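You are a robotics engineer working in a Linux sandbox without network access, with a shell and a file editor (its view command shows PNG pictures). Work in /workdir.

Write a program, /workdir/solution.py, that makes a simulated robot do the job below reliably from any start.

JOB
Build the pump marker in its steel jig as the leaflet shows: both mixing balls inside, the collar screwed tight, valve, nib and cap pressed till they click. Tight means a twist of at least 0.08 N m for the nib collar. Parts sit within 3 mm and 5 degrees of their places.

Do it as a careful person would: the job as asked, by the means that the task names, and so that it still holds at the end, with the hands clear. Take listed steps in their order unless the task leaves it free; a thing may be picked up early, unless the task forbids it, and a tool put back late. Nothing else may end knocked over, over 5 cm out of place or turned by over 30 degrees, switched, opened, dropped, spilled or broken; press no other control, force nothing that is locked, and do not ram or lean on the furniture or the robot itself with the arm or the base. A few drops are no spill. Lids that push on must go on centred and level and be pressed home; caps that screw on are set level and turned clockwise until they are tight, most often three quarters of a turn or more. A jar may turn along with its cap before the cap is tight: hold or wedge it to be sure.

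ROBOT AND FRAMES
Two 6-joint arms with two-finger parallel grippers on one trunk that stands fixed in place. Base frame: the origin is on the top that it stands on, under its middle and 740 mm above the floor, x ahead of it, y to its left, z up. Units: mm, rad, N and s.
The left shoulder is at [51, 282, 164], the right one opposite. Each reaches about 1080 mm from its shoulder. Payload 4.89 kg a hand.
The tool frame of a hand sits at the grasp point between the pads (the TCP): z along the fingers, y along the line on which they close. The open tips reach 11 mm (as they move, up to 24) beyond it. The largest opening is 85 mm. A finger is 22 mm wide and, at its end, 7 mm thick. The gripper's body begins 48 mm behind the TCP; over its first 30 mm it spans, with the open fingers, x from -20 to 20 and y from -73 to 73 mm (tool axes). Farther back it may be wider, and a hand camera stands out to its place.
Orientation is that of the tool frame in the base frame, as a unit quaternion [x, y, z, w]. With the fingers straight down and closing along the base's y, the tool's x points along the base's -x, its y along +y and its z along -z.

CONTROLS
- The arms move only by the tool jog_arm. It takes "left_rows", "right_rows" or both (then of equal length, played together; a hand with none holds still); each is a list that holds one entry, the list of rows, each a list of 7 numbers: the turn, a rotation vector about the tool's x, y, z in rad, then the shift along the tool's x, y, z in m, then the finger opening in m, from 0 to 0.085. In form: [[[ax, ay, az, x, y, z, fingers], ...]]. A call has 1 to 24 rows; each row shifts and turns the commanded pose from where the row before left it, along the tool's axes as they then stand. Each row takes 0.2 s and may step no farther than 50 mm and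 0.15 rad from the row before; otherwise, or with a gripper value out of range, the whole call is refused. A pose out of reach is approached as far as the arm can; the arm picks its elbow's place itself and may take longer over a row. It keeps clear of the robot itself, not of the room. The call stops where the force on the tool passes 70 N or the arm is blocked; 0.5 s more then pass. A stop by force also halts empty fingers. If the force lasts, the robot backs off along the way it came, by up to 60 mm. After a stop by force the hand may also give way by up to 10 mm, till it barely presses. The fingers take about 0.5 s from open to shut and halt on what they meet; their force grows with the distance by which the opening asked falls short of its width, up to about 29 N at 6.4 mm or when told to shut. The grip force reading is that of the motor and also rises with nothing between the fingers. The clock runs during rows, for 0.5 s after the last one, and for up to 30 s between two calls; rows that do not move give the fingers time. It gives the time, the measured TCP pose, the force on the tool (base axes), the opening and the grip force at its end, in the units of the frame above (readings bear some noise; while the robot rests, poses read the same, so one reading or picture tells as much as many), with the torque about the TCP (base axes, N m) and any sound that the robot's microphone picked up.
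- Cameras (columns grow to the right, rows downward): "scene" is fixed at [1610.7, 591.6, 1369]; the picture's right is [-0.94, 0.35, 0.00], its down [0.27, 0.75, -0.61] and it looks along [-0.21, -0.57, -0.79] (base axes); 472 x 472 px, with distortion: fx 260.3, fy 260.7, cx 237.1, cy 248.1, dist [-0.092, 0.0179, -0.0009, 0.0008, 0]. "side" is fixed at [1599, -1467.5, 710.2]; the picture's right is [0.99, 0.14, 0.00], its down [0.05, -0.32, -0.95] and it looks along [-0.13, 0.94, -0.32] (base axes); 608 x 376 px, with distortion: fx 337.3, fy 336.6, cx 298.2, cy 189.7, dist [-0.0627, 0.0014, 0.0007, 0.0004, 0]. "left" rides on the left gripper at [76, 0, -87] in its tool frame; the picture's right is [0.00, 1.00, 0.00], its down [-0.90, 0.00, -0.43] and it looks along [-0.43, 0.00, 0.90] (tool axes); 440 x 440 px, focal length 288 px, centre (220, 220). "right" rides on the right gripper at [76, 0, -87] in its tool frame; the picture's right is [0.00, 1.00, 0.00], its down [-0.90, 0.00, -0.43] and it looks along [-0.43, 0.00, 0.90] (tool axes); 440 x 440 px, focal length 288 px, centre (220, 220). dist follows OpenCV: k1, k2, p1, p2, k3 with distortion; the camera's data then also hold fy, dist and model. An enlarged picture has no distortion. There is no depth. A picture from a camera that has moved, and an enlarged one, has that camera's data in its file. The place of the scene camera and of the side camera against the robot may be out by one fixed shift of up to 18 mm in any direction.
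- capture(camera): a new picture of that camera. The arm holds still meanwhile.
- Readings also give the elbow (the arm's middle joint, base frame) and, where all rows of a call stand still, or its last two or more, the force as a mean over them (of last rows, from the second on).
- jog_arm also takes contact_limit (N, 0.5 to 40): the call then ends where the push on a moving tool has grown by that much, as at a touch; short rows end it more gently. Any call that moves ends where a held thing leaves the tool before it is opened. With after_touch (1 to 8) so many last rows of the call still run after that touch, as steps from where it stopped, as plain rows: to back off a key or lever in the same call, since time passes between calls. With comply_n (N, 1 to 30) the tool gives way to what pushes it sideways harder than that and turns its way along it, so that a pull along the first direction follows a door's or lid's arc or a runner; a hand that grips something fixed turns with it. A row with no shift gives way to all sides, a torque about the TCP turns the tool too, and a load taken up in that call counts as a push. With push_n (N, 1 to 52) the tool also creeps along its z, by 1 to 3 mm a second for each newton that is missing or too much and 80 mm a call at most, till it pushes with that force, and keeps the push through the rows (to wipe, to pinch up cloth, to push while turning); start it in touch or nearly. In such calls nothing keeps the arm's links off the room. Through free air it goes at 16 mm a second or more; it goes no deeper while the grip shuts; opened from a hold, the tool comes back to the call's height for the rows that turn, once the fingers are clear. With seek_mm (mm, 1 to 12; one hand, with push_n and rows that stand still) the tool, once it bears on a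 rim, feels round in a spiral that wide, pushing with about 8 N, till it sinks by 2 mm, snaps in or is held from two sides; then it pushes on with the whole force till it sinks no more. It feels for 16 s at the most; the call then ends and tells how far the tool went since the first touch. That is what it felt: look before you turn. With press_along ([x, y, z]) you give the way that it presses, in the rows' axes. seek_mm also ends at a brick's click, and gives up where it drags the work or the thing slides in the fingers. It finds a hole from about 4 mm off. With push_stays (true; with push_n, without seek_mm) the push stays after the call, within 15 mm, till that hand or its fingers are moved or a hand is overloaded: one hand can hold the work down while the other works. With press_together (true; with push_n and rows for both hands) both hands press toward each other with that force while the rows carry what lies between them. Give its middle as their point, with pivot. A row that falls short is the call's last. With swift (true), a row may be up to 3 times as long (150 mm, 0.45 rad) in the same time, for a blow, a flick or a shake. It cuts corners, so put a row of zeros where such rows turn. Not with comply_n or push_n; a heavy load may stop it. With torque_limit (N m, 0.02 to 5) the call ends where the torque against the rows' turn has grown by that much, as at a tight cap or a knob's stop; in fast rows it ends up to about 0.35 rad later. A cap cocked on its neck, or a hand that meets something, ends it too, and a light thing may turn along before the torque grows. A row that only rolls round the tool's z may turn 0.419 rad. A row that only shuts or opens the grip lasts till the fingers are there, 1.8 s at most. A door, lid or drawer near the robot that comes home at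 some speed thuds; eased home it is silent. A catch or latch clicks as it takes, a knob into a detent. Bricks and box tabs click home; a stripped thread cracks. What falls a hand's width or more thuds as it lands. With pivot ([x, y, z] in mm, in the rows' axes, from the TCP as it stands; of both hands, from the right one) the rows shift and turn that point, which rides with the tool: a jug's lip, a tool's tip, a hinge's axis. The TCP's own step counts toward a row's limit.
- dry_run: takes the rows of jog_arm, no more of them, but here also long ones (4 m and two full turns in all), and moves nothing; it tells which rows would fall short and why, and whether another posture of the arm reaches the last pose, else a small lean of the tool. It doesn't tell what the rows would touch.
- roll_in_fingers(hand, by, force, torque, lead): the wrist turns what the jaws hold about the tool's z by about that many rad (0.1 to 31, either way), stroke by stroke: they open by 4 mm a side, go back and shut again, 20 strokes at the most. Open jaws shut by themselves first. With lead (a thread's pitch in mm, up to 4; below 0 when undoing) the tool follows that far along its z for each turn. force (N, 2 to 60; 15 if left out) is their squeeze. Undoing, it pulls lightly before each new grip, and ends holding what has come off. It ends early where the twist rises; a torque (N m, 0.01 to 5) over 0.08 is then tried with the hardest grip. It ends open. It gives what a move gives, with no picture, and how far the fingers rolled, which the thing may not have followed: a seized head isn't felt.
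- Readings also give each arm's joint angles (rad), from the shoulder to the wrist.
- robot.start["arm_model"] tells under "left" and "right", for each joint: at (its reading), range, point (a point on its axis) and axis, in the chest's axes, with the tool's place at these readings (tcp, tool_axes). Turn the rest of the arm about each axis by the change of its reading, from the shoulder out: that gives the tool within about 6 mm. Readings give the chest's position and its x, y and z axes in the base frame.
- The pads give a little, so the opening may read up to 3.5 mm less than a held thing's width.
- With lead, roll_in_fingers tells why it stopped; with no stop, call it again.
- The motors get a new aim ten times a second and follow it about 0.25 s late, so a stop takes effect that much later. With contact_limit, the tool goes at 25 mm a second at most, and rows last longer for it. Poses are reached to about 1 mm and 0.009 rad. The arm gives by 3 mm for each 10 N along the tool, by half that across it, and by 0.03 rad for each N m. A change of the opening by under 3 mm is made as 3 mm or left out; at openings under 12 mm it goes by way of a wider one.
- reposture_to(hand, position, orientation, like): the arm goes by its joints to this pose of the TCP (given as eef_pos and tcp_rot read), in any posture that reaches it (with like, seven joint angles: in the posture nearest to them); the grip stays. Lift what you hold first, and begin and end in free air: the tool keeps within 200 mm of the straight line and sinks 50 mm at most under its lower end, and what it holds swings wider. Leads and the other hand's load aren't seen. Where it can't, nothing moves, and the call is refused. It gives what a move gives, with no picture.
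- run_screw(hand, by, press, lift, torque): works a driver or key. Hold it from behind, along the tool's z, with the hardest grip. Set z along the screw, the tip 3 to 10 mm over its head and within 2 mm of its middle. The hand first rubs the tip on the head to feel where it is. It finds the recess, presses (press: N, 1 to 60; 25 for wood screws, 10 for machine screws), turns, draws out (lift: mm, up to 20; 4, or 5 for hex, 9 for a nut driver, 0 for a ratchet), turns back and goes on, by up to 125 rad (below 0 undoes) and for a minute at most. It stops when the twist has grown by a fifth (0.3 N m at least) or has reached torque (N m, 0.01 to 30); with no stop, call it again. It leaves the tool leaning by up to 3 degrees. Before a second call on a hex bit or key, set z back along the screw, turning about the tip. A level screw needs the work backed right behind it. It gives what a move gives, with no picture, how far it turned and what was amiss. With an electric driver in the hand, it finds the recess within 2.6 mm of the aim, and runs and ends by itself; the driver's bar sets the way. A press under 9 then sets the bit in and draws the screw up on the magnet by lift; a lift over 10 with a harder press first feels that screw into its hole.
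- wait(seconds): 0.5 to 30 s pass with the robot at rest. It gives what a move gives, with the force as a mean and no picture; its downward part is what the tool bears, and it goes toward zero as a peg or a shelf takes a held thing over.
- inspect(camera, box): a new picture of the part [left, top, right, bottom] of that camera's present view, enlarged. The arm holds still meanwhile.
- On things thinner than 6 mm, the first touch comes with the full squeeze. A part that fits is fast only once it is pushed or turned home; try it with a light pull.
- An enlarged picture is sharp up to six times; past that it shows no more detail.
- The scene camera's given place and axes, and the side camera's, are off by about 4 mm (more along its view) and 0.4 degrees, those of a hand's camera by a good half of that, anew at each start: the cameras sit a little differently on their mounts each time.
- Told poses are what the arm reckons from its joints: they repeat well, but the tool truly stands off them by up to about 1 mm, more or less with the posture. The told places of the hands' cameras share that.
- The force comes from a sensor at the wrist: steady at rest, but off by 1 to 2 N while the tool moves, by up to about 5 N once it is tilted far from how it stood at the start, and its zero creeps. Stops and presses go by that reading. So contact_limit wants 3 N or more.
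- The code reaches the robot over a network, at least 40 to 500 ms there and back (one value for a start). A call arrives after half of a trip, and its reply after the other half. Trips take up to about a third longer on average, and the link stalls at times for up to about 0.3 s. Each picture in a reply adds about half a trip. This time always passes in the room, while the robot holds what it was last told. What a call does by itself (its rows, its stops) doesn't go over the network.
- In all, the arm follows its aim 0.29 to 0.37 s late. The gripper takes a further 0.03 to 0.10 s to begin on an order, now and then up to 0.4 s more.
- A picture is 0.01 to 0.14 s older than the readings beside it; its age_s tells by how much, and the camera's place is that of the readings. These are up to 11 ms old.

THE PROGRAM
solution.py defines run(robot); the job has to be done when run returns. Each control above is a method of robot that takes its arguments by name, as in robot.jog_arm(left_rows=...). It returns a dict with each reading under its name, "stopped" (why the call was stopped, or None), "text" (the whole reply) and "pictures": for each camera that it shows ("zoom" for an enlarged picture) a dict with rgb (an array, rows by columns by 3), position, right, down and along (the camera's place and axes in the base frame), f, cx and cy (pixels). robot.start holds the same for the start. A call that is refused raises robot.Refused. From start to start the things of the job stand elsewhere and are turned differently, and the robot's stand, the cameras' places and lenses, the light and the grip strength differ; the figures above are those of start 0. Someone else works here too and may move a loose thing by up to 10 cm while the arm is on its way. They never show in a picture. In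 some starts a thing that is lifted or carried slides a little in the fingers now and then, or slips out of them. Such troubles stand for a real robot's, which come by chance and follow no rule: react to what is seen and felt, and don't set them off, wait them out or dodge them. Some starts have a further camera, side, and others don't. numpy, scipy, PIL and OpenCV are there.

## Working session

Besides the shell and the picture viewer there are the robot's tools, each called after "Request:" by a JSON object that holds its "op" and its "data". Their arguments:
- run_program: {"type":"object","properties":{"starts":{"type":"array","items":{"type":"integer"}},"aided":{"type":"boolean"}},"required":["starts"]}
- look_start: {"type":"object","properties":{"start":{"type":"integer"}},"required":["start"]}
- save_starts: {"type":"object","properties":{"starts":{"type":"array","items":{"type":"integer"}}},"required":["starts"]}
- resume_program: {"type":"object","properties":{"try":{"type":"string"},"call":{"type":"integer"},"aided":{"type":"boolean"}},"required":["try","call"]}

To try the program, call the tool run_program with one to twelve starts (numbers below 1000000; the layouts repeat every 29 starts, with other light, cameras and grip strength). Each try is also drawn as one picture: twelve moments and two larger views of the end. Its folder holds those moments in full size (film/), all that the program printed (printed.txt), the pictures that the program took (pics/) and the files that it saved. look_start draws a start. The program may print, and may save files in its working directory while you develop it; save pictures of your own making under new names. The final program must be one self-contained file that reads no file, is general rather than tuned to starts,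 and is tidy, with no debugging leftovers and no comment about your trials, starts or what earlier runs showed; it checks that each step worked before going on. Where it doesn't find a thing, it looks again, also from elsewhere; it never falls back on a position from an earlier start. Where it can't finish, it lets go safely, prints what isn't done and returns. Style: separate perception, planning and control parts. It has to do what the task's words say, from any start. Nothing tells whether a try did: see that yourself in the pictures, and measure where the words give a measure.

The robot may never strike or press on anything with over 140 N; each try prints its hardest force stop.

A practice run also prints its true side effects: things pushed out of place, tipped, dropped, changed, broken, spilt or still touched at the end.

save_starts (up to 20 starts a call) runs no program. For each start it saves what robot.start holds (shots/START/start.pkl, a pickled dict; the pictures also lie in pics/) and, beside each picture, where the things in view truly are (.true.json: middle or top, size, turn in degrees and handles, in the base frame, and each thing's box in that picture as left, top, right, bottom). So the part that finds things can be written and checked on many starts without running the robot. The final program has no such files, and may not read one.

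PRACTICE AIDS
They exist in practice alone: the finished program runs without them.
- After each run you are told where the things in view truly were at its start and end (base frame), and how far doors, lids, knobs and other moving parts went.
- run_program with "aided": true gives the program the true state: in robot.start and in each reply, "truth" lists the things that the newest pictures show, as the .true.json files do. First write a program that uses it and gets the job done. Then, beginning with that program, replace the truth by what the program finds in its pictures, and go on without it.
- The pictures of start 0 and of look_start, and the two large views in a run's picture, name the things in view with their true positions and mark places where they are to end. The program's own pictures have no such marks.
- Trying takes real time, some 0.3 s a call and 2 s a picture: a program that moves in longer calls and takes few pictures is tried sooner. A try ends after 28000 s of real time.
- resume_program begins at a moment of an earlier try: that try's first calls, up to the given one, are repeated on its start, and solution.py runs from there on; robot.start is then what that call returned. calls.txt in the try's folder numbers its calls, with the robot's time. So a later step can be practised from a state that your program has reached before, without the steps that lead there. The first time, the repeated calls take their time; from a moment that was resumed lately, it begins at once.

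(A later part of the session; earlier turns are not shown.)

Request:
{"op": "resume_program", "data": {"try": "047_start16", "call": 219, "aided": true}}

```text
start 16: the program ran to its end; ended at 443 s after 20 calls; force stops 0; side effects: none; picture: runs/049_start16/film.png
truly, at the start (base frame, mm): steel marker jig middle [510.0, -99.0, 15.0], turned -25.0 degrees; marker barrel middle [486.0, 55.0, 58.0], turned -171.0 degrees; mixing ball middle [575.0, 155.0, 14.0], turned 43.0 degrees; mixing ball middle [536.0, 127.0, 14.0], turned -158.0 degrees; pump valve middle [616.0, 181.0, 19.0], turned -147.0 degrees; nib collar middle [621.0, 241.0, 18.0], turned 41.0 degrees; felt nib middle [570.0, 218.0, 16.0], turned -104.0 degrees; pump marker cap middle [487.0, 210.0, 23.0], turned -97.0 degrees; pump marker leaflet middle [304.0, -25.0, 133.0], turned 88.0 degrees; marker parts board middle [546.0, 122.0, 8.0], turned 88.0 degrees; first print browser page middle [287.0, 642.0, 553.0], turned to -44.0 degrees (shut -55.0, open 55.0)
truly, at the end (base frame, mm): steel marker jig middle [510.0, -99.0, 15.0], turned -25.0 degrees; marker barrel middle [510.0, -99.0, 56.0], turned 155.0 degrees; pump valve middle [510.0, -99.0, 104.0], turned 114.0 degrees; nib collar middle [508.0, 146.0, 23.0], turned 58.0 degrees; felt nib middle [637.0, -44.0, 8.0], turned 90.0 degrees; pump marker cap middle [487.0, 210.0, 23.0], turned -97.0 degrees; marker parts board middle [546.0, 122.0, 8.0], turned 88.0 degrees; pump marker leaflet middle [304.0, -25.0, 133.0], turned 88.0 degrees; address label middle [357.0, 445.0, -155.0], turned 90.0 degrees
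truly, parts that move: first print browser page turns from -55 (shut) to 55 (open) degrees: -44 at the start, -44 to -44 on the way, -44 at the end
```

```bash
cd /workdir; cat runs/049_start16/log.txt
```

```text
wait 408.4 [623.1, 231.2, 98.6] 31.6 46.4 [([14.3, -0.6, 17.9], 107)]
wait 414.0 [623.1, 231.2, 98.6] 31.6 47.5 [([14.3, -0.6, 17.9], 107)]
wait 419.6 [623.1, 231.2, 98.6] 31.6 46.1 [([14.3, -0.6, 17.9], 107)]
wait 425.2 [623.1, 231.2, 98.6] 31.6 46.6 [([14.3, -0.6, 17.9], 107)]
move 426.1 [609.3, 202.5, 104.9] 31.6 46.7 [([14.3, 0.3, 18.0], 107)]
move 427.2 [596.9, 173.5, 111.5] 31.6 46.8 [([14.0, -0.4, 17.8], 107)]
move 428.2 [584.7, 144.8, 117.9] 31.6 46.4 [([13.9, 0.0, 18.2], 107)]
move 429.1 [571.3, 115.7, 124.0] 31.6 46.2 [([14.2, 0.4, 18.1], 107)]
    ! stopped in row 1 (left hand): the held thing left the tool; the commanded pose is now the measured one [] [558.4, 87.2, 130.7] [1.4, 0.3, 0.3] 0.0
move 430.3 [558.4, 87.2, 130.7] 0.0 37.5 [([69.6, -41.7, 105.5], 100)]
move 431.2 [546.0, 58.1, 137.6] 0.0 36.6 [([100.7, -40.6, 102.5], 100)]
move 432.2 [532.7, 28.8, 144.0] 0.0 36.8 [([133.2, -39.2, 98.5], 100)]
move 433.1 [520.0, -0.4, 150.1] 0.0 37.5 [([165.5, -38.0, 94.3], 100)]
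turn 434.2 [520.5, -0.2, 150.1] 0.0 36.9 [([136.8, -38.1, 132.4], 100)]
turn 435.4 [520.5, -0.1, 150.5] 0.0 36.8 [([99.6, -38.7, 162.3], 100)]
turn 436.5 [519.7, -0.3, 149.6] 0.0 37.3 [([57.1, -38.4, 181.2], 100)]
turn 437.8 [520.5, -0.3, 149.9] 0.0 36.8 [([9.9, -38.5, 189.9], 100)]
fast 439.7 [520.2, 199.8, 150.4] 0.0 37.0 [([-118.2, 42.6, 59.1], 100)]
fast 441.4 [519.4, -0.7, 149.8] 0.0 36.9 [([10.3, -37.0, 190.4], 100)]
fast 443.2 [519.7, 200.1, 150.1] 0.0 37.1 [([-117.7, 43.3, 59.0], 100)]
```

```bash
cd /workdir && ls && wc -l src/* && cat build.py && cat inj1.py && diff -r src bak/src_047 && echo same
```

```text
bak
build.py
dev.py
dev_shape.py
dev_shape2.py
dev_shape3.py
devhooks.py
devlib.py
exp1.py
exp10.py
exp11.py
exp2.py
exp3.py
exp4.py
exp5.py
exp6.py
exp7.py
exp8.py
exp9.py
exp_common.py
inj1.py
lg.sh
lib0.py
mk.py
mont.py
par.sh
pics
runs
shots
show_truth.py
sm.sh
solution.py
src
start0
sub.py
t.py
t10.py
t11.py
t12.py
t13.py
t14.py
t15.py
t16.py
t17.py
t2.py
t3.py
t4.py
t5.py
t6.py
t7.py
t8.py
t9.py
trace.py
v
   131 src/00_base.py
   276 src/10_shapes.py
   188 src/20_fit.py
   291 src/22_search.py
    35 src/24_survey.py
    48 src/26_calibrate.py
    96 src/28_measure.py
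   227 src/40_arm.py
   197 src/45_grasp.py
    69 src/47_regrasp.py
    54 src/48_looks.py
   167 src/50_control.py
    27 src/55_camera.py
   212 src/57_scout.py
   333 src/60_job.py
  2351 total
import glob,sys
text=''.join(open(p).read() for p in sorted(glob.glob('/workdir/src/*.py')))
if len(sys.argv)>1: text+=''.join(open(p).read() for p in sys.argv[1:])
else: text=''.join(l for l in text.splitlines(True) if '#DEV' not in l)
open('/workdir/solution.py','w').write(text)


# fault injection (dev only)
_once=set()
def once(k):
    if k in _once: return False
    _once.add(k); return True
_place=Builder.place
def place(self,step):
    d={'valve':(5,-4,0.0),'collar':(-14,11,0.2),'nib':(45,-50,0.4)}.get(step.shape.name)
    if d and once(step.shape.name):
        j=self.world.stack[0].pose; LOG('INJECT',d)
        self.world.move_stack(shift(d[0],d[1])@j@spin(d[2]))
    return _place(self,step)
Builder.place=place
_roll=Arm.roll; _twist=Arm.twist
def roll(self,a,l,t):
    r=_roll(self,a,l,t); LOG('roll',a,r,self.width,self.pose[:3,3])
    if once('roll'): _once.add('fake'); LOG('INJECT bind'); return r[0],True
    return r
def twist(self,t):
    if 'fake' in _once: _once.remove('fake'); return True
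    return _twist(self,t)
Arm.roll=roll; Arm.twist=twist
same
```

```bash
cd /workdir && cat src/60_job.py
```

```text
# ======================================================================================================
# The job
# ======================================================================================================

@dataclass(frozen=True)
class Step:
    """One part of the marker. Heights are those of its foot over the bench."""
    shape: Shape
    words: str
    entered: float      # under this it is guided by the part below
    rest: float         # here it comes to rest by itself
    home: float         # here it sits in the finished marker
    early: float        # it may be let go this far over its rest
    fixing: str = ""


STEPS = [Step(BARREL, "barrel in the jig", 20.0, 6.0, 6.0, 8.0),
         Step(BALL, "first ball in the barrel", 108.0, 101.0, 10.0, 6.0),
         Step(BALL, "second ball in the barrel", 108.0, 101.0, 20.0, 6.0),
         Step(VALVE, "valve pressed in", 104.4, 100.5, 92.8, 1.5, "press"),
         Step(COLLAR, "collar screwed tight", 101.5, 97.6, 91.5, 3.0, "screw"),
         Step(NIB, "nib pressed in", 130.0, 122.0, 120.8, 3.0, "press"),
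         Step(CAP, "cap pressed on", 125.0, 111.5, 110.5, 8.0, "press")]

ATTEMPTS = 9
WORKING_OPENING = 45.0
HARDEST_PRESS = 55.0
THREAD_PITCH = 3.0
TIGHT_TWIST = 0.16


class Builder:
    """Puts the marker together, step by step."""

    def __init__(self, robot):
        self.robot, self.world = robot, World()
        self.arm = Arm(robot, self.world)
        self.scout = Scout(robot, self.arm, self.world)
        self.brought = None         # the step whose part was last known to be at the stack
        self.balls_let_in = 0

    def seat(self, step, foot):
        """The pose of the step's part on the stack's axis, with its foot at this height."""
        return self.world.stack[0].pose @ shift(z=foot + (step.shape.length - JIG.length) / 2)

    def goal(self, step):
        return Goal(self.seat(step, step.rest), step.early)

    def height(self, point):
        return point[2] - self.world.stack[0].foot[2]

    def off_axis(self, point):
        return float(np.linalg.norm((point - self.world.stack[0].position)[:2]))

    def take(self, part, grasp):
        """Closes in on a part, looking on the way whether it is still there, and lifts it."""
        start, *stations, last = [inverse(part.pose) @ pose for pose in grasp.way_in()]
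        LOG("  take", part.shape.name, grasp.pose[:3, 3], grasp.pose[:3, 2], grasp.pose[:3, 0], grasp.width, grasp.opening, grasp.cramped)  #DEV
        try:
            self.arm.grip(grasp.opening)
            self.arm.go(part.pose @ start)
            self.scout.track(part)
            for station in stations + [last, last]:
                if self.arm.move([part.pose @ station], step=5, feel=5):
                    if apart(self.arm.pose, part.pose @ last)[0] > 3:
                        raise Trouble(f"the hand met something on its way to the {part.shape.name}")
                    self.arm.move([self.arm.aim @ shift(z=-1.5)])
                    self.scout.track(part)
                    break
                if self.scout.track(part) < 1.5 and station is last:
                    break
            self.arm.grasp(part, grasp)
        except Trouble:
            self.world.failed_grasps.append(grasp.pose)
            self.arm.withdraw()
            self.world.forget(part)
            raise
        self.arm.move([replace(grasp, pose=self.arm.aim).way_out()], step=15)

    def lay_down(self, rest=None):
        """Puts the held part down, at the given Goal if the hand can."""
        load, width = self.arm.load, self.arm.load_width
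        release = rest and plan_release(self.world, load.shape, load.pose, width, [rest])
        release = release or plan_set_down(self.world, load, width)
        LOG("  lay", release.pose[:3, 3], release.pose[:3, 2])  #DEV
        self.arm.go(raised(release.pose, 30))
        self.arm.move([raised(release.pose, -2)], step=2, feel=4)
        self.world.things.append(self.arm.let_go(release.opening))
        self.brought = None

    def secure(self, step):
        """Lays the step's part down in a safe place if it teeters."""
        part = self.scout.locate(step.shape)
        self.scout.look_round(part)
        plan = teeters(part, self.world.one(BOARD)) and plan_regrasp(self.world, part, [self.goal(step)])
        if plan:
            self.take(part, plan[0])
            self.lay_down(plan[1])

    def fetch(self, step):
        """Gets the step's part into the hand so that it can be put on the stack; lays it down anew if need be."""
        if self.arm.load is not None:
            return
        self.brought = None
        for _ in range(4):
            part = self.scout.locate(step.shape)
            self.scout.look_round(part)
            plan = plan_fetch(self.world, part, self.goal(step))
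            if plan is None:
                self.world.forget(part)
                break
            grasp, rest = plan
            self.take(part, grasp)
            if rest is None:
                return
            self.lay_down(rest)
        raise Trouble(f"the {step.shape.name} lies where the fingers can't take it")

    def hover(self, step, gap, arrived=True):
        """How to leave the held part on the stack, and the pose from which to do it, `gap` over the stack."""
        load, width = self.arm.load, self.arm.load_width

        def extra_cost(pose):
            return 4 * apart(self.arm.aim, pose)[1] if arrived else blindness(self.world, pose, load, width)

        release = plan_release(self.world, load.shape, load.pose, width, [self.goal(step)], extra_cost=extra_cost)
        if release is None:
            raise Trouble(f"the {load.shape.name} sits badly in the fingers")
        foot = Thing(load.shape, release.pose @ load.pose).foot[2]
        return release, raised(release.pose, self.world.stack_top() + gap - foot)

    def line_up(self, step):
        """Brings the held part right over the stack, first from high enough for a part that has slid down."""
        self.arm.go(self.hover(step, 40, arrived=False)[1])
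        close = False
        for _ in range(6):
            self.scout.measure_load()
            part = self.arm.carried()
            LOG("   line", (part.foot - self.world.stack[0].position)[:2], part.foot[2], np.degrees(part.axis[:2]), TRUTH(self, part))  #DEV
            if close and self.off_axis(part.foot) < 0.9 and (step.shape is BALL or angle_between(part.axis, UP) < 0.025):
                return
            if part.foot[2] < self.world.stack_top() + 2:
                self.arm.move([raised(self.arm.aim, self.world.stack_top() + 6 - part.foot[2])], step=10)
            close = not self.arm.move([self.hover(step, 6)[1]], step=10, feel=6)
            if not close:
                self.arm.move([raised(self.arm.aim, 25)], step=10)
        if not close:
            raise Trouble(f"the {step.shape.name} keeps meeting something over the stack")

    def insert(self, step):
        """Lowers the held part till it rests; gives the opening that lets it go, or None if it met a rim."""
        release, over = self.hover(step, 3)
        self.arm.move([over], step=2, feel=4)
        touched = self.arm.move([raised(release.pose, 0 if step.shape is BALL else -2)], step=1.5, feel=4)
        LOG("   down", touched, self.arm.carried().foot - self.world.stack[0].position * [1, 1, 0], self.arm.force, TRUTH(self, self.arm.carried()))  #DEV
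        if touched and (step.shape is VALVE or self.height(self.arm.carried().foot) > step.entered):
            self.arm.push(3)
            self.arm.relax()
            LOG("   pushed", self.arm.carried().foot[2], self.arm.force)  #DEV
            if self.height(self.arm.carried().foot) > step.entered:
                self.arm.move([raised(release.pose, -2)], step=1.5, feel=4)
                LOG("   down again", self.arm.carried().foot[2], self.arm.force)  #DEV
        if self.height(self.arm.carried().foot) <= step.entered:
            return release.opening
        self.arm.move([raised(over, 10)], step=5)
        return None

    def place(self, step):
        """Leaves the held part on the stack; gives it as it was left."""
        self.brought = step
        for _ in range(3):
            self.scout.watch_stack()
            self.line_up(step)
            opening = self.insert(step)
            if opening is not None:
                self.arm.heard = ""
                return self.arm.let_go(opening)
        raise Trouble(f"the {step.shape.name} does not go into its place")

    def stand_over(self, height, opening):
        """Brings the fingers, straight down and this far open, to a height over the stack."""
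        pose = upright_pose(self.world, self.world.stack[0].position * [1, 1, 0] + UP * height, opening)
        if pose is None:
            raise Trouble("there is no room for the hand over the jig")
        self.arm.go(pose)
        self.arm.grip(opening)

    def inspect_top(self, step, foot, highest):
        """Tells whether the step's part sits straight on the stack, its foot at most so high; only then it counts to it."""
        for known in [thing for thing in self.world.things if thing.shape is step.shape]:
            self.world.forget(known)
        expected = Thing(step.shape, self.seat(step, foot))
        self.world.things.append(expected)
        self.stand_over(expected.top[2] + 38, WORKING_OPENING)
        self.world.forget(expected)
        part = self.scout.measure_top(expected)
        if part is None or self.height(part.foot) < step.home - 3:
            return False
        LOG("  top", step.shape.name, part.foot - self.world.stack[0].position * [1, 1, 0], np.degrees(part.axis[:2]), part.score, TRUTH(self, part))  #DEV
        self.world.things.append(part)
        if self.off_axis(part.foot) < 1.8 and angle_between(part.axis, UP) < 0.12 and self.height(part.foot) <= highest:
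            self.world.stack.append(part)
        return part in self.world.stack

    def press(self, step):
        """Presses the stack's top part with the shut fingertips till it clicks."""
        arm, part = self.arm, self.world.stack[-1]
        arm.grip(0)
        above, zero = arm.aim, arm.force[2]
        onto = frame(above[:3, :3], part.top + UP * tip_depth(0))
        arm.move([raised(onto, 5)], step=5, feel=4)
        if not arm.move([raised(onto, step.home - self.height(part.foot) - 5)], step=1.5, feel=4):
            arm.move([above])
            raise Trouble(f"the fingertips did not meet the {step.shape.name}")
        while "snap" not in arm.heard and arm.force[2] - zero < HARDEST_PRESS and apart(arm.aim, onto)[0] < 45:
            arm.push(1.5)
            LOG("    press", arm.pose[2, 3] - tip_depth(0), arm.force[2] - zero)  #DEV
        arm.push(1.5)
        foot = self.height(arm.pose[:3, 3]) - tip_depth(0) - step.shape.length
        LOG("  pressed", foot, step.home, arm.heard, arm.force[2] - zero)  #DEV
        arm.move([above], step=10)
        if foot > step.home + (2.5 if "snap" in arm.heard else 0.7):
            raise Trouble(f"the {step.shape.name} did not click home")

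    @contextlib.contextmanager
    def fingers_round(self, part):
        """Has the open fingers round the neck of a part on the stack, and lifts them off again afterwards."""
        low, _, radius = part.shape.holds[-1]
        round_it = frame(self.arm.aim[:3, :3], part.foot + UP * (low + 5 + tip_depth(2 * radius)))
        if self.arm.move([raised(round_it, 28), round_it], step=5, feel=5):
            raise Trouble(f"the fingers did not get round the {part.shape.name}")
        yield
        self.arm.grip(WORKING_OPENING)
        self.arm.move([raised(self.arm.aim, 45)], step=10)

    def screw(self, step):
        """Screws the stack's top part on and tries the twist. If it binds before it is down, it is undone again."""
        arm, turned, tight = self.arm, 0.0, False
        with self.fingers_round(self.world.stack[-1]):
            while not tight and turned < 25:
                rolled, resisted = arm.roll(6.0, THREAD_PITCH, 0.12)
                turned += max(rolled, 1.0)
                LOG("   rolled", rolled, resisted, arm.pose[:3, 3], arm.force, arm.torque)  #DEV
                if resisted:
                    opening = arm.opening
                    arm.grip(0)
                    tight = arm.twist(TIGHT_TWIST)
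                    arm.relax()
                    arm.grip(opening)
        down = self.inspect_top(step, step.home, step.home + 2.5)
        if tight and not down and self.world.one(step.shape) is not None:
            with self.fingers_round(self.world.one(step.shape)):
                arm.roll(-turned - 2, -THREAD_PITCH, 2 * TIGHT_TWIST)
        if not (tight and down):
            raise Trouble(f"the {step.shape.name} is not screwed tight")

    def drop_ball(self, step):
        """Lets a ball into the barrel. It must be heard to land or be seen inside, or else lie nowhere on the bench."""
        needed = sum(earlier.shape is BALL for earlier in STEPS[:STEPS.index(step) + 1])
        if self.brought is step and self.arm.load is None and self.scout.balls_inside() >= needed:
            return
        try:
            self.fetch(step)
        except Missing:
            if max(self.balls_let_in, self.scout.balls_inside()) >= needed:
                return
            raise
        self.place(step)
        self.balls_let_in += 1
        LOG("  ball", self.arm.heard, self.scout.balls_inside())  #DEV
        if "thud" not in self.arm.heard and self.scout.balls_inside() < needed:
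            raise Trouble("the ball is not to be seen in the barrel")

    def mount(self, step):
        """Sets a part on the stack, unless it already sits there, and fixes it."""
        if not (self.brought is step and self.arm.load is None and self.inspect_top(step, step.rest, step.entered)):
            self.fetch(step)
            foot = self.height(self.place(step).foot)
            if not self.inspect_top(step, min(foot, step.rest + 1), step.entered):
                raise Trouble(f"the {step.shape.name} does not sit straight on the stack")
        if step.fixing:
            getattr(self, step.fixing)(step)
        self.world.stack[-1].pose = self.seat(step, step.home)

    def free_hand(self):
        """Puts down what the hand holds and gets clear of the things."""
        if self.arm.load is not None:
            with contextlib.suppress(Trouble):
                self.lay_down()
        self.arm.withdraw()

    def persist(self, action, *arguments):
        """Tries an action again and again till it works; a vain search of the whole bench counts threefold."""
        attempts, at_stack = 0, False
        while True:
            try:
                if at_stack:
                    self.scout.find_stack()
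                return action(*arguments)
            except Trouble as trouble:
                LOG("TROUBLE", str(trouble), TRUTH(self))  #DEV
                at_stack = self.brought is not None
                self.free_hand()
                attempts += 3 if isinstance(trouble, Missing) else 1
                if attempts >= ATTEMPTS:
                    raise

    def build(self, steps):
        """Does the steps in their order, and takes each one that is done off the list."""
        self.persist(self.scout.begin, [step.shape for step in steps])
        for step in steps:
            if any(teeters(part, self.world.one(BOARD)) for part in self.world.loose(step.shape)):
                self.persist(self.secure, step)
        while steps:
            LOG("STEP", steps[0].words, self.arm.reply["time"], NOW())  #DEV
            self.persist(self.drop_ball if steps[0].shape is BALL else self.mount, steps[0])
            if steps[0].shape is BALL:
                self.scout.wanted.remove(BALL)
            steps.pop(0)


def run(robot):
    builder, steps = Builder(robot), list(STEPS)
    try:
        builder.build(steps)
    except (Trouble, robot.Refused) as trouble:
        print(f"Stopped, because {trouble}. Not done: {', '.join(step.words for step in steps)}.")
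    else:
        print("The marker is built.")
    builder.free_hand()
    LOG("END", builder.arm.reply["time"], NOW())  #DEV
```

```bash
cd /workdir && cat src/00_base.py src/40_arm.py src/45_grasp.py
```

```text
"""Builds the pump marker in its steel jig.

The left hand does the work; its camera finds every part by fitting a model of the part's edges to
enlarged pictures. Lengths are in mm, angles in rad; a pose is a 4 x 4 matrix in the base frame.

The file has six parts: geometry, models of the things, perception, planning, control, and the job itself.
"""
import collections
import contextlib
import copy
import functools
import itertools
import math
from dataclasses import dataclass, replace

import cv2
import numpy as np
from scipy import ndimage
from scipy.spatial.transform import Rotation


# ======================================================================================================
# Geometry
# ======================================================================================================

UP = np.array([0.0, 0.0, 1.0])


def unit(v):
    v = np.asarray(v, float)
    return v / np.maximum(np.linalg.norm(v, axis=-1, keepdims=True), 1e-12)


def turn(vector):
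    return cv2.Rodrigues(np.asarray(vector, float))[0]


def turn_vector(rotation):
    return Rotation.from_matrix(rotation[:3, :3]).as_rotvec()


def frame(rotation=np.eye(3), position=(0.0, 0.0, 0.0)):
    pose = np.eye(4)
    pose[:3, :3], pose[:3, 3] = rotation, position
    return pose


def shift(x=0.0, y=0.0, z=0.0):
    return frame(position=(x, y, z))


def spin(angle):
    return frame(turn(UP * angle))


def inverse(pose):
    return np.linalg.inv(pose)


def carry(pose, points):
    return np.asarray(points, float) @ pose[:3, :3].T + pose[:3, 3]


def heading(angle):
    return np.array([math.cos(angle), math.sin(angle), 0.0])


def bearing(vector):
    return math.atan2(vector[1], vector[0])


def angle_between(a, b):
    return math.acos(float(np.clip(unit(a) @ unit(b), -1, 1)))


def wrap(angle, period=2 * math.pi):
    return (angle + period / 2) % period - period / 2


def tipped(tilt, towards):
    """The rotation that tips the z axis by `tilt` towards the given compass angle."""
    return turn(UP * towards) @ turn([0, tilt, 0])


def aligning(a, b):
    """The smallest rotation that takes direction a to direction b."""
    axis = np.cross(a, b)
    return turn(unit(axis) * angle_between(a, b)) if np.linalg.norm(axis) > 1e-9 else np.eye(3)


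def nudged(pose, twist):
    """The pose moved in its own axes by twist = (x, y, z, turn about x, y, z)."""
    return pose @ frame(turn(twist[3:6]), twist[:3])


def between(a, b, share):
    """The pose that lies this share of the straight way from a to b."""
    return frame(a[:3, :3] @ turn(share * turn_vector(inverse(a) @ b)), a[:3, 3] + share * (b[:3, 3] - a[:3, 3]))


def apart(a, b):
    """The distance and the angle between two poses."""
    return float(np.linalg.norm(a[:3, 3] - b[:3, 3])), float(np.linalg.norm(turn_vector(inverse(a) @ b)))


def raised(pose, height):
    return shift(z=height) @ pose


def downward(position, yaw=0.0):
    """The pose of the tool with its fingers straight down."""
    return frame(turn(UP * yaw) @ np.diag([-1.0, 1.0, -1.0]), position)


def box_distance(points, low, high):
    """Signed distance of points from a box that is aligned with the axes."""
    beyond = np.maximum(np.asarray(low) - points, points - np.asarray(high))
    return np.linalg.norm(np.maximum(beyond, 0), axis=-1) + np.minimum(beyond.max(axis=-1), 0)


def segment_distance(points, a, b):
    share = np.clip((points - a) @ (b - a) / ((b - a) @ (b - a)), 0, 1)
    return np.linalg.norm(points - a - np.outer(share, b - a), axis=-1)


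def box_points(low, high, gap):
    axes = [np.linspace(a, b, 2 + int((b - a) / gap)) for a, b in zip(low, high)]
    grid = np.stack(np.meshgrid(*axes, indexing="ij"), axis=-1)
    shell = np.ones(grid.shape[:3], bool)
    shell[1:-1, 1:-1, 1:-1] = False
    return grid[shell]


# ======================================================================================================
# Planning
# ======================================================================================================

ARM_ORIGIN = np.array([60.0, 420.0, 163.8])
UPPER_ARM, FOREARM, WRIST_ASIDE, WRIST_LINK, WRIST_TO_TCP = 425.0, 392.0, 134.0, 100.0, 242.2
JOINT_RANGES = np.array([(-2.967, 2.967), (-1.658, 1.955), (0.035, 2.862), (-1.152, 4.765), (-2.967, 2.967),
                         (-3.054, 3.054)])
ARM_GAP = 5.0
HAND_HULL = np.concatenate([box_points(low, high, 40.0) for low, high in finger_boxes(85) + BODY_BOXES])


def joints_for(pose):
    """The left arm's joint angles for a pose of its tool, or None where it is out of easy reach."""
    x, z = pose[:3, 0], pose[:3, 2]
    wrist = pose[:3, 3] - WRIST_TO_TCP * z - ARM_ORIGIN
    span = math.hypot(wrist[0], wrist[1])
    if span < 1.5 * WRIST_ASIDE:
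        return None
    swing = bearing(wrist) + math.asin(WRIST_ASIDE / span)
    out, side = heading(swing), heading(swing + math.pi / 2)
    link = unit(np.cross(z, side))
    ahead, above = (wrist - WRIST_LINK * link) @ out, (wrist - WRIST_LINK * link)[2]
    cosine = (ahead ** 2 + above ** 2 - UPPER_ARM ** 2 - FOREARM ** 2) / (2 * UPPER_ARM * FOREARM)
    if abs(cosine) > 0.96 or abs(z @ side) > 0.95:
        return None
    elbow = math.acos(cosine)
    shoulder = math.atan2(ahead, above) - math.atan2(FOREARM * math.sin(elbow), UPPER_ARM + FOREARM * cosine)
    joints = np.array([-swing, shoulder, elbow, shoulder + elbow + math.atan2(link[2], link @ out),
                       math.pi / 2 + math.asin(z @ side), math.atan2(np.cross(link, x) @ z, -link @ x)])
    return joints if np.all((joints > JOINT_RANGES[:, 0] + 0.1) & (joints < JOINT_RANGES[:, 1] - 0.1)) else None


def posture(joints):
    """The tool's pose at these joint angles, and the arm's links from the upper arm on, as (end, end, radius)."""
    out, side = heading(-joints[0]), heading(math.pi / 2 - joints[0])
    bend, pitch = joints[1] + joints[2], joints[3] - joints[1] - joints[2]
    elbow = ARM_ORIGIN + UPPER_ARM * (math.sin(joints[1]) * out + math.cos(joints[1]) * UP)
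    first = elbow + FOREARM * (math.sin(bend) * out + math.cos(bend) * UP)
    link = math.cos(pitch) * out + math.sin(pitch) * UP
    z = math.sin(joints[4]) * np.cross(side, link) - math.cos(joints[4]) * side
    x = turn(-z * joints[5]) @ -link
    second = first - WRIST_ASIDE * side
    wrist = second + WRIST_LINK * link
    links = [(ARM_ORIGIN - 138 * side, elbow - 138 * side, 46), (elbow, first, 42), (first, second, 44),
             (second - 20 * link, wrist, 44), (wrist - 20 * z, wrist + 90 * z, 44)]
    return frame(np.column_stack([x, np.cross(z, x), z]), wrist + WRIST_TO_TCP * z), links


def balls_along(links):
    """Centres and radii of balls that cover the links."""
    return join((centres, np.full(len(centres), radius)) for a, b, radius in links
                for centres in [np.linspace(a, b, 2 + int(np.linalg.norm(b - a) / 28))])


def self_room(pose, links):
    """How much farther than the robot insists on the hand stays from its own arm's foot, shoulder and long links."""
    (shoulder, upper_end, _), (elbow, fore_end, _) = links[:2]
    zones = [(ARM_ORIGIN * [1, 1, 0], ARM_ORIGIN, 87), (ARM_ORIGIN, shoulder, 85), (shoulder, upper_end, 85),
             (elbow, fore_end, 57)]
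    hull = carry(pose, HAND_HULL)
    return min(segment_distance(hull, a, b).min() - radius for a, b, radius in zones)


@functools.lru_cache(maxsize=None)
def hand_points(opening):
    """Points on the hand (tool frame), each with the room that it wants beyond that of the fingertips."""
    fingers = [(box_points(low, high, 3.0 if high[2] > 0 else 6.0)) for low, high in finger_boxes(opening)]
    body = [box_points(low, high, 12.0) for low, high in BODY_BOXES]
    points = np.concatenate(fingers + body)
    return points, np.clip(0.1 * (tip_depth(opening) - 10 - points[:, 2]), 0, 8)


class World:
    """What is known of the things on the bench. The stack is the jig with the parts that sit on it."""

    NEAR = 40.0
    RACK_FROM_BOARD = np.array([-125.0, 355.0, 260.0])

    def __init__(self):
        self.things = []
        self.stack = []
        self.failed_grasps = []

    def one(self, shape):
        return next((thing for thing in self.things if thing.shape is shape), None)

    def loose(self, shape):
        return [thing for thing in self.things if thing.shape is shape and thing not in self.stack]

    def forget(self, thing):
        self.things = [kept for kept in self.things if kept is not thing]
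        self.stack = [kept for kept in self.stack if kept is not thing]

    def solids(self, but=None):
        return [thing for thing in self.things if isinstance(thing.shape, Shape) and thing is not but]

    def stack_top(self):
        return max(thing.top[2] for thing in self.stack)

    def move_stack(self, jig_pose):
        change = jig_pose @ inverse(self.stack[0].pose)
        for thing in self.stack:
            thing.pose = change @ thing.pose

    def failures_near(self, pose):
        """The extra cost of a grasp that is like others that have failed."""
        return sum(2.0 for failed in self.failed_grasps if apart(failed, pose)[0] < 15 and apart(failed, pose)[1] < 0.3)

    def without(self, thing):
        other = copy.copy(self)
        other.forget(thing)
        return other

    def distance(self, points, ignore=()):
        """How far each point is from the bench and the things on it (at most NEAR)."""
        nearest = np.minimum(points[..., 2], self.NEAR)
        for thing in self.things:
            if thing not in ignore:
                near = np.abs(points - thing.position).max(axis=-1) < thing.shape.reach + self.NEAR
                if near.any():
                    nearest[near] = np.minimum(nearest[near], thing.distance(points[near]))
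        return nearest

    def arm_room(self, joints):
        """How far the arm's links stay from the bench, the things, its own hand and the rack of prints on the left."""
        pose, links = posture(joints)
        centres, radii = balls_along(links)
        nearest = centres[:, 2]
        for thing in self.things:
            nearest = np.minimum(nearest, thing.distance(centres))
        if self.one(BOARD) is not None:
            x, y, z = (centres - self.one(BOARD).position - self.RACK_FROM_BOARD).T
            nearest = np.minimum(nearest, np.maximum(np.maximum((np.abs(x) - y) / math.sqrt(2), -y), -z))
        return float(min((nearest - radii).min(), self_room(pose, links)))

    def room(self, pose, opening, ignore=(), load=None):
        """The least gap round the hand and its load (points in the tool's frame); negative if the arm lacks room."""
        joints = joints_for(pose)
        spare = -math.inf if joints is None else self.arm_room(joints) - ARM_GAP
        if spare < 0:
            return spare
        points, wanted = hand_points(round(opening))
        gap = (self.distance(carry(pose, points), ignore) - wanted).min()
        return float(gap if load is None else min(gap, self.distance(carry(pose, load), ignore).min()))


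OVER_THE_BENCH = downward((520, 120, 330))


def sweep(start, goal):
    """Poses from start to goal, evenly through the joint angles."""
    first, last = joints_for(start), joints_for(goal)
    if first is None or last is None:
        return None
    count = 1 + int(max(np.abs(last - first).max() / 0.11, apart(start, goal)[0] / 35))
    return [posture(first + (last - first) * k / count)[0] for k in range(1, count)] + [goal]


def straight(start, goal, step=15.0):
    distance, angle = apart(start, goal)
    count = 1 + int(max(distance / step, angle / 0.1))
    return [between(start, goal, k / count) for k in range(1, count + 1)]


def winding_route(start, goal, free):
    """A way for where the plain ones fail: from both ends, trees of joint angles grow at random till they meet."""
    random = np.random.default_rng(0)
    trees = [[[joints_for(pose)]] for pose in (start, goal)]
    if any(tree[0][0] is None for tree in trees):
        return None

    def grow(tree, target):
        path = min(tree, key=lambda path: np.linalg.norm(path[-1] - target))
        for joints in np.linspace(path[-1], target, 2 + int(np.abs(target - path[-1]).max() / 0.03))[1:]:
            if not free(posture(joints)[0]):
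                break
            path = path + [joints]
            tree.append(path)
        return path

    for side in (0, 1) * 200:
        near = grow(trees[side], random.normal(trees[side][random.integers(len(trees[side]))][-1], 0.1))
        far = grow(trees[1 - side], near[-1])
        if np.allclose(near[-1], far[-1]):
            return [posture(joints)[0] for joints in (far + near[::-1] if side else near + far[::-1])]
    return None


def plan_route(world, start, goal, opening, load=None):
    """Poses that lead from start to goal, over the things where they are in the way; None if there are none."""
    def room(pose):
        return world.room(pose, opening, load=load)

    at_start, at_goal = room(start) - 0.5, room(goal) - 0.5

    def free(pose, wanted=8.0):
        return room(pose) >= min(wanted, at_start + 0.15 * apart(start, pose)[0], at_goal + 0.15 * apart(goal, pose)[0])

    for wanted, by, level in itertools.product((25.0, 8.0), ([], [OVER_THE_BENCH]), (0, 90, 150, 210, 270, 340)):
        leave, arrive = (raised(pose, max(level - pose[2, 3], 0)) for pose in (start, goal))
        legs = [sweep(a, b) for a, b in zip([leave] + by, by + [arrive])]
        if (all(legs) and all(free(pose, wanted) for leg in legs for pose in leg)
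                and min(map(room, straight(start, leave))) >= min(at_start, 3)
                and min(map(room, straight(arrive, goal))) >= min(at_goal, 3)):
            return [leave] + [pose for leg in legs for pose in leg] + [goal]
    return winding_route(start, goal, free)


def viewpoint(point, distance, yaw, slant):
    """A tool pose whose camera sees the point, clear of the fingers, from `slant` off the vertical."""
    inner = min(slant, 0.3)
    pose = downward((0, 0, 0), yaw) @ frame(turn([0, inner - slant, 0]))
    eye = CAMERA_MOUNT[:3, 3] + distance * np.array([-math.sin(inner), 0, math.cos(inner)])
    return shift(*(point - carry(pose, eye))) @ pose


PARKED = downward((411.0, -321.0, 470.0), 1.4)


def watching(point):
    """Where the right hand stays to watch the point between its open fingers; its upper arm stays well back."""
    way = point - PARKED[:3, 3]
    eye_height = point[2] + (math.hypot(way[0], way[1]) + CAMERA_MOUNT[0, 3]) / math.tan(0.8)
    return downward((*PARKED[:2, 3], max(eye_height + CAMERA_MOUNT[2, 3], 280.0)), bearing(way))


LEAST_GAP = 1.0
LEAST_PLAY = 7.0
APPROACH = 90.0
LIFT = 60.0
CRAMPED_APPROACH = 22.0


@dataclass
class Goal:
    """Where a part is to come to rest, and from how far above that it may be let go."""
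    pose: np.ndarray
    early: float = 0.0


@dataclass
class Move:
    """A pose of the tool at which it takes or leaves a part, and how far the fingers are open there.

    The hand comes in along its fingers and lifts the part straight up. Where it is cramped, it comes in from
    close by and leaves the same way.
    """
    pose: np.ndarray
    opening: float
    width: float
    cost: float = 0.0
    cramped: bool = False

    def way_in(self):
        return [self.pose @ shift(z=-back) for back in ((CRAMPED_APPROACH, 0) if self.cramped else (APPROACH, 25, 0))]

    def way_out(self):
        return self.way_in()[0] if self.cramped else raised(self.pose, LIFT)


@functools.lru_cache(maxsize=None)
def grips_at(shape, slant):
    """Ways to hold a shape with the fingers closing along its y axis and pointing `slant` off its -z axis.

    Gives the tool's axes in the shape's frame and, for each of its holds, the width, the places of the TCP and
    what each costs: the longer and the farther inside the pads the line of contact is, the less.
    """
    along = np.array([-math.sin(slant), 0, -math.cos(slant)])
    axes = np.column_stack([np.cross([0, 1, 0], along), [0, 1, 0], along])
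    step = max(1.0, shape.length / 24)
    tips = np.stack(np.meshgrid(np.arange(-16, 10, 1.0), [0.0], np.arange(-8, shape.length + 10, step)), -1).reshape(-1, 3)

    def inside(points, pad_tips):
        local = (points[None] - pad_tips[:, None]) @ axes
        return np.minimum(np.minimum(-local[..., 2], PAD_LENGTH + local[..., 2]), PAD_HALF_WIDTH - np.abs(local[..., 0]))

    grips = []
    for low, high, radius in shape.holds:
        heights = np.arange(low + 0.25, high, 0.5)
        depth = inside(np.outer(heights, UP), tips)
        tips_here, depth = tips[depth.max(axis=1) > 2.2], depth[depth.max(axis=1) > 2.2]
        places = tips_here - shape.foot - along * tip_depth(2 * radius)
        skin = (shape.skin(10.0)[0][None] - places[:, None]) @ axes
        good = np.min([box_distance(skin, *box).min(axis=1) for box in BODY_BOXES[:1] + finger_boxes(2 * radius)[3::4]], axis=0) > 4
        for bottom, top, wider, _ in shape.bands:
            if wider > radius + 0.1:
                half = math.sqrt(wider ** 2 - radius ** 2) + (6 if shape.six_sided else 0)
                good &= inside(box_points((-half, 0, bottom), (half, 0, top), 1.5), tips_here).max(axis=1) < -0.8
        touching = depth > 0.7
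        middle = touching @ heights / touching.sum(axis=1)
        off_centre = np.abs((np.outer(middle, UP) - tips_here) @ axes[:, 0])
        costs = (-0.12 * np.minimum(0.5 * touching.sum(axis=1), 16) - 0.5 * np.minimum(depth.max(axis=1), 5)
                 + 0.01 * np.abs(middle - shape.length / 2) + 0.03 * off_centre)
        grips.append((2 * radius, places[good], costs[good]))
    return axes, grips


@functools.lru_cache(maxsize=None)
def fingertip_points(width):
    """A few points on the fingertips (tool frame), both shut on this width and opened just enough to let go."""
    points = []
    for opening in (width, width + LEAST_PLAY):
        tip = tip_depth(opening)
        points += [(x, side * (opening / 2 + out), tip - back) for side in (-1, 1) for out in (0, 7)
                   for x, back in ((-11, 0), (-5.5, 0), (0, 0), (5.5, 0), (11, 0), (-11, 7), (11, 7))]
    return np.array(points)


def fingertip_gaps(world, axes, places, width, ignore=()):
    """The gap round the fingertips for many places of the TCP at once."""
    return world.distance(places[:, None] + fingertip_points(width) @ axes.T, ignore).min(axis=1)


def awkwardness(world, pose):
    """What a pose of the tool costs for its tilt and the arm's posture; None where the arm can't take it."""
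    joints = joints_for(pose)
    if joints is None or world.arm_room(joints) < ARM_GAP:
        return None
    return (0.8 * angle_between(pose[:3, 2], -UP) ** 2 + 6 * pose[2, 1] ** 2 + 1.5 * math.cos(joints[4]) ** 2
            + 0.1 * abs(joints[5]) + 0.5 * max(-pose[2, 0], 0))


def widest_opening(world, poses, width, ignore=()):
    """The widest useful opening that leaves room at all of these poses, or None."""
    def room(opening):
        return min(world.room(pose, opening, ignore) for pose in poses)

    least = room(width + LEAST_PLAY)
    if least < LEAST_GAP:
        return None
    return next((width + play for play in (18, 12) if room(width + play) >= min(least, 4) - 0.2), width + LEAST_PLAY)


def plan_release(world, shape, held, width, goals, ignore=(), extra_cost=lambda pose: 0.0):
    """The handiest Move that leaves a held part (its pose in the tool's frame) at one of the goals, or None."""
    spins = np.arange(6) * math.pi / 3 if shape.six_sided else np.arange(24) * math.pi / 12 - bearing(inverse(held)[:3, 1])
    options = [(cost + extra_cost(pose), pose, goal.early)
               for goal in goals for angle in spins for pose in [goal.pose @ spin(angle) @ inverse(held)]
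               if pose[2, 2] < 0.2 for cost in [awkwardness(world, pose)] if cost is not None]
    for cost, pose, early in sorted(options, key=lambda option: option[0])[:8]:
        for height in np.arange(0, early + 0.1, 1.0):
            at = raised(pose, height)
            if world.room(at, width, ignore) >= LEAST_GAP:
                ways = [at, raised(at, 15), raised(at, 45), at @ shift(z=-20), at @ shift(z=-50)]
                opening = widest_opening(world, ways, width, ignore)
                if opening is not None:
                    return Move(at, opening, width, cost)
    return None


def grasps_across(world, part, goals):
    """Yields (cost, kind, tool pose, width) for the best few grasps by the part's walls from each direction."""
    shape, others = part.shape, [part]
    uppermost = bearing(part.pose[2, :3]) if abs(part.axis[2]) < 0.99 else 0.0
    for slant in np.radians(np.arange(0, 181, 15)):
        axes, grips = grips_at(shape, slant)
        for width, places, costs in grips:
            late = np.full(len(places), np.inf)
            for goal, angle in [(goal, angle) for goal in goals for angle in (0, math.pi)]:
                end = goal.pose @ spin(angle)
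                if (end[:3, :3] @ axes)[2, 2] < 0.1:
                    for height in np.linspace(goal.early, 0, 4):
                        gaps = fingertip_gaps(world, end[:3, :3] @ axes, carry(raised(end, height), places), width, others)
                        cost = 0.3 * height + 0.8 * angle_between((end[:3, :3] @ axes)[:, 2], -UP) ** 2
                        late = np.where(gaps >= LEAST_GAP + 0.3, np.minimum(late, cost + 0.3 * np.maximum(3 - gaps, 0)), late)
            places, costs = places[np.isfinite(late)], (costs + late)[np.isfinite(late)]
            for angle in uppermost + np.arange(24) * math.pi / 12 if len(places) else ():
                start = part.pose @ spin(angle)
                turned = start[:3, :3] @ axes
                if turned[2, 2] > -0.45 or abs(turned[2, 1]) > 0.55:
                    continue
                gaps = fingertip_gaps(world, turned, carry(start, places), width, others)
                total = np.where(gaps >= LEAST_GAP + 0.3, costs + 0.4 * np.maximum(2.5 - gaps, 0), np.inf)
                for k in [k for k in np.argsort(total)[:3] if np.isfinite(total[k])]:
                    for camera_under in (False, True):
                        pose = frame(turned, carry(start, places[k])) @ spin(math.pi * camera_under)
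                        extra = awkwardness(world, pose)
                        if extra is not None:
                            view = 0.8 * math.sin(slant) * camera_under
                            yield total[k] + extra + view, (slant, camera_under, width), pose, width


def grasps_lengthwise(world, part):
    """Yields (cost, kind, tool pose, width) for grasps of a short, lying part by its two ends."""
    shape = part.shape
    if shape is BALL or shape.length > 60 or abs(part.axis[2]) > 0.55:
        return
    down = unit(np.cross(part.axis, np.cross(part.axis, UP)))
    for lean, side, depth, aside in itertools.product((0, -0.3, 0.3), (1, -1), (5.5, 4, 2.5), (0, -3, 3, -6, 6)):
        along, across = turn(part.axis * lean) @ down, side * part.axis
        pose = frame(np.column_stack([np.cross(across, along), across, along]), part.position)
        pose = pose @ shift(aside, 0, depth - tip_depth(shape.length))
        extra = awkwardness(world, pose)
        if extra is not None:
            yield extra + 0.2 * abs(aside) - 0.4 * depth, (lean, side), pose, shape.length


def plan_grasp(world, part, goals, lengthwise=False, cramped=False):
    """The best Move that takes the part so that it can be left at one of the goals, or None."""
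    options = grasps_lengthwise(world, part) if lengthwise else grasps_across(world, part, goals)
    found, tried = [], collections.Counter()
    for cost, kind, pose, width in sorted(((cost + world.failures_near(pose), kind, pose, width)
                                           for cost, kind, pose, width in options), key=lambda option: option[0]):
        if len(found) >= 20 or any(cost > move.cost for move in found):
            break
        if tried[kind] >= 4 or world.room(pose, width, [part]) < LEAST_GAP:
            continue
        move = Move(pose, width, width, cost, cramped)
        start, end = move.way_in()[0], move.way_out()
        move.opening = widest_opening(world, [between(pose, start, share) for share in (0, 0.1, 0.22, 0.45, 0.7, 1)], width)
        if move.opening is None or min(world.room(between(pose, end, share), width, [part]) for share in (0.17, 0.5, 1)) < LEAST_GAP:
            continue
        if cramped and plan_route(world, OVER_THE_BENCH, start, move.opening) is None:
            continue
        release = plan_release(world, part.shape, inverse(pose) @ part.pose, width, goals, [part])
        tried[kind] += 1
        if release is not None:
            aside = world.room(raised(pose, 5), width + LEAST_PLAY, [part])
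            move.cost += release.cost - 0.8 * angle_between(release.pose[:3, 2], -UP) ** 2 + 0.3 * max(6 - aside, 0)
            found.append(move)
    return min(found, key=lambda move: move.cost, default=None)
```

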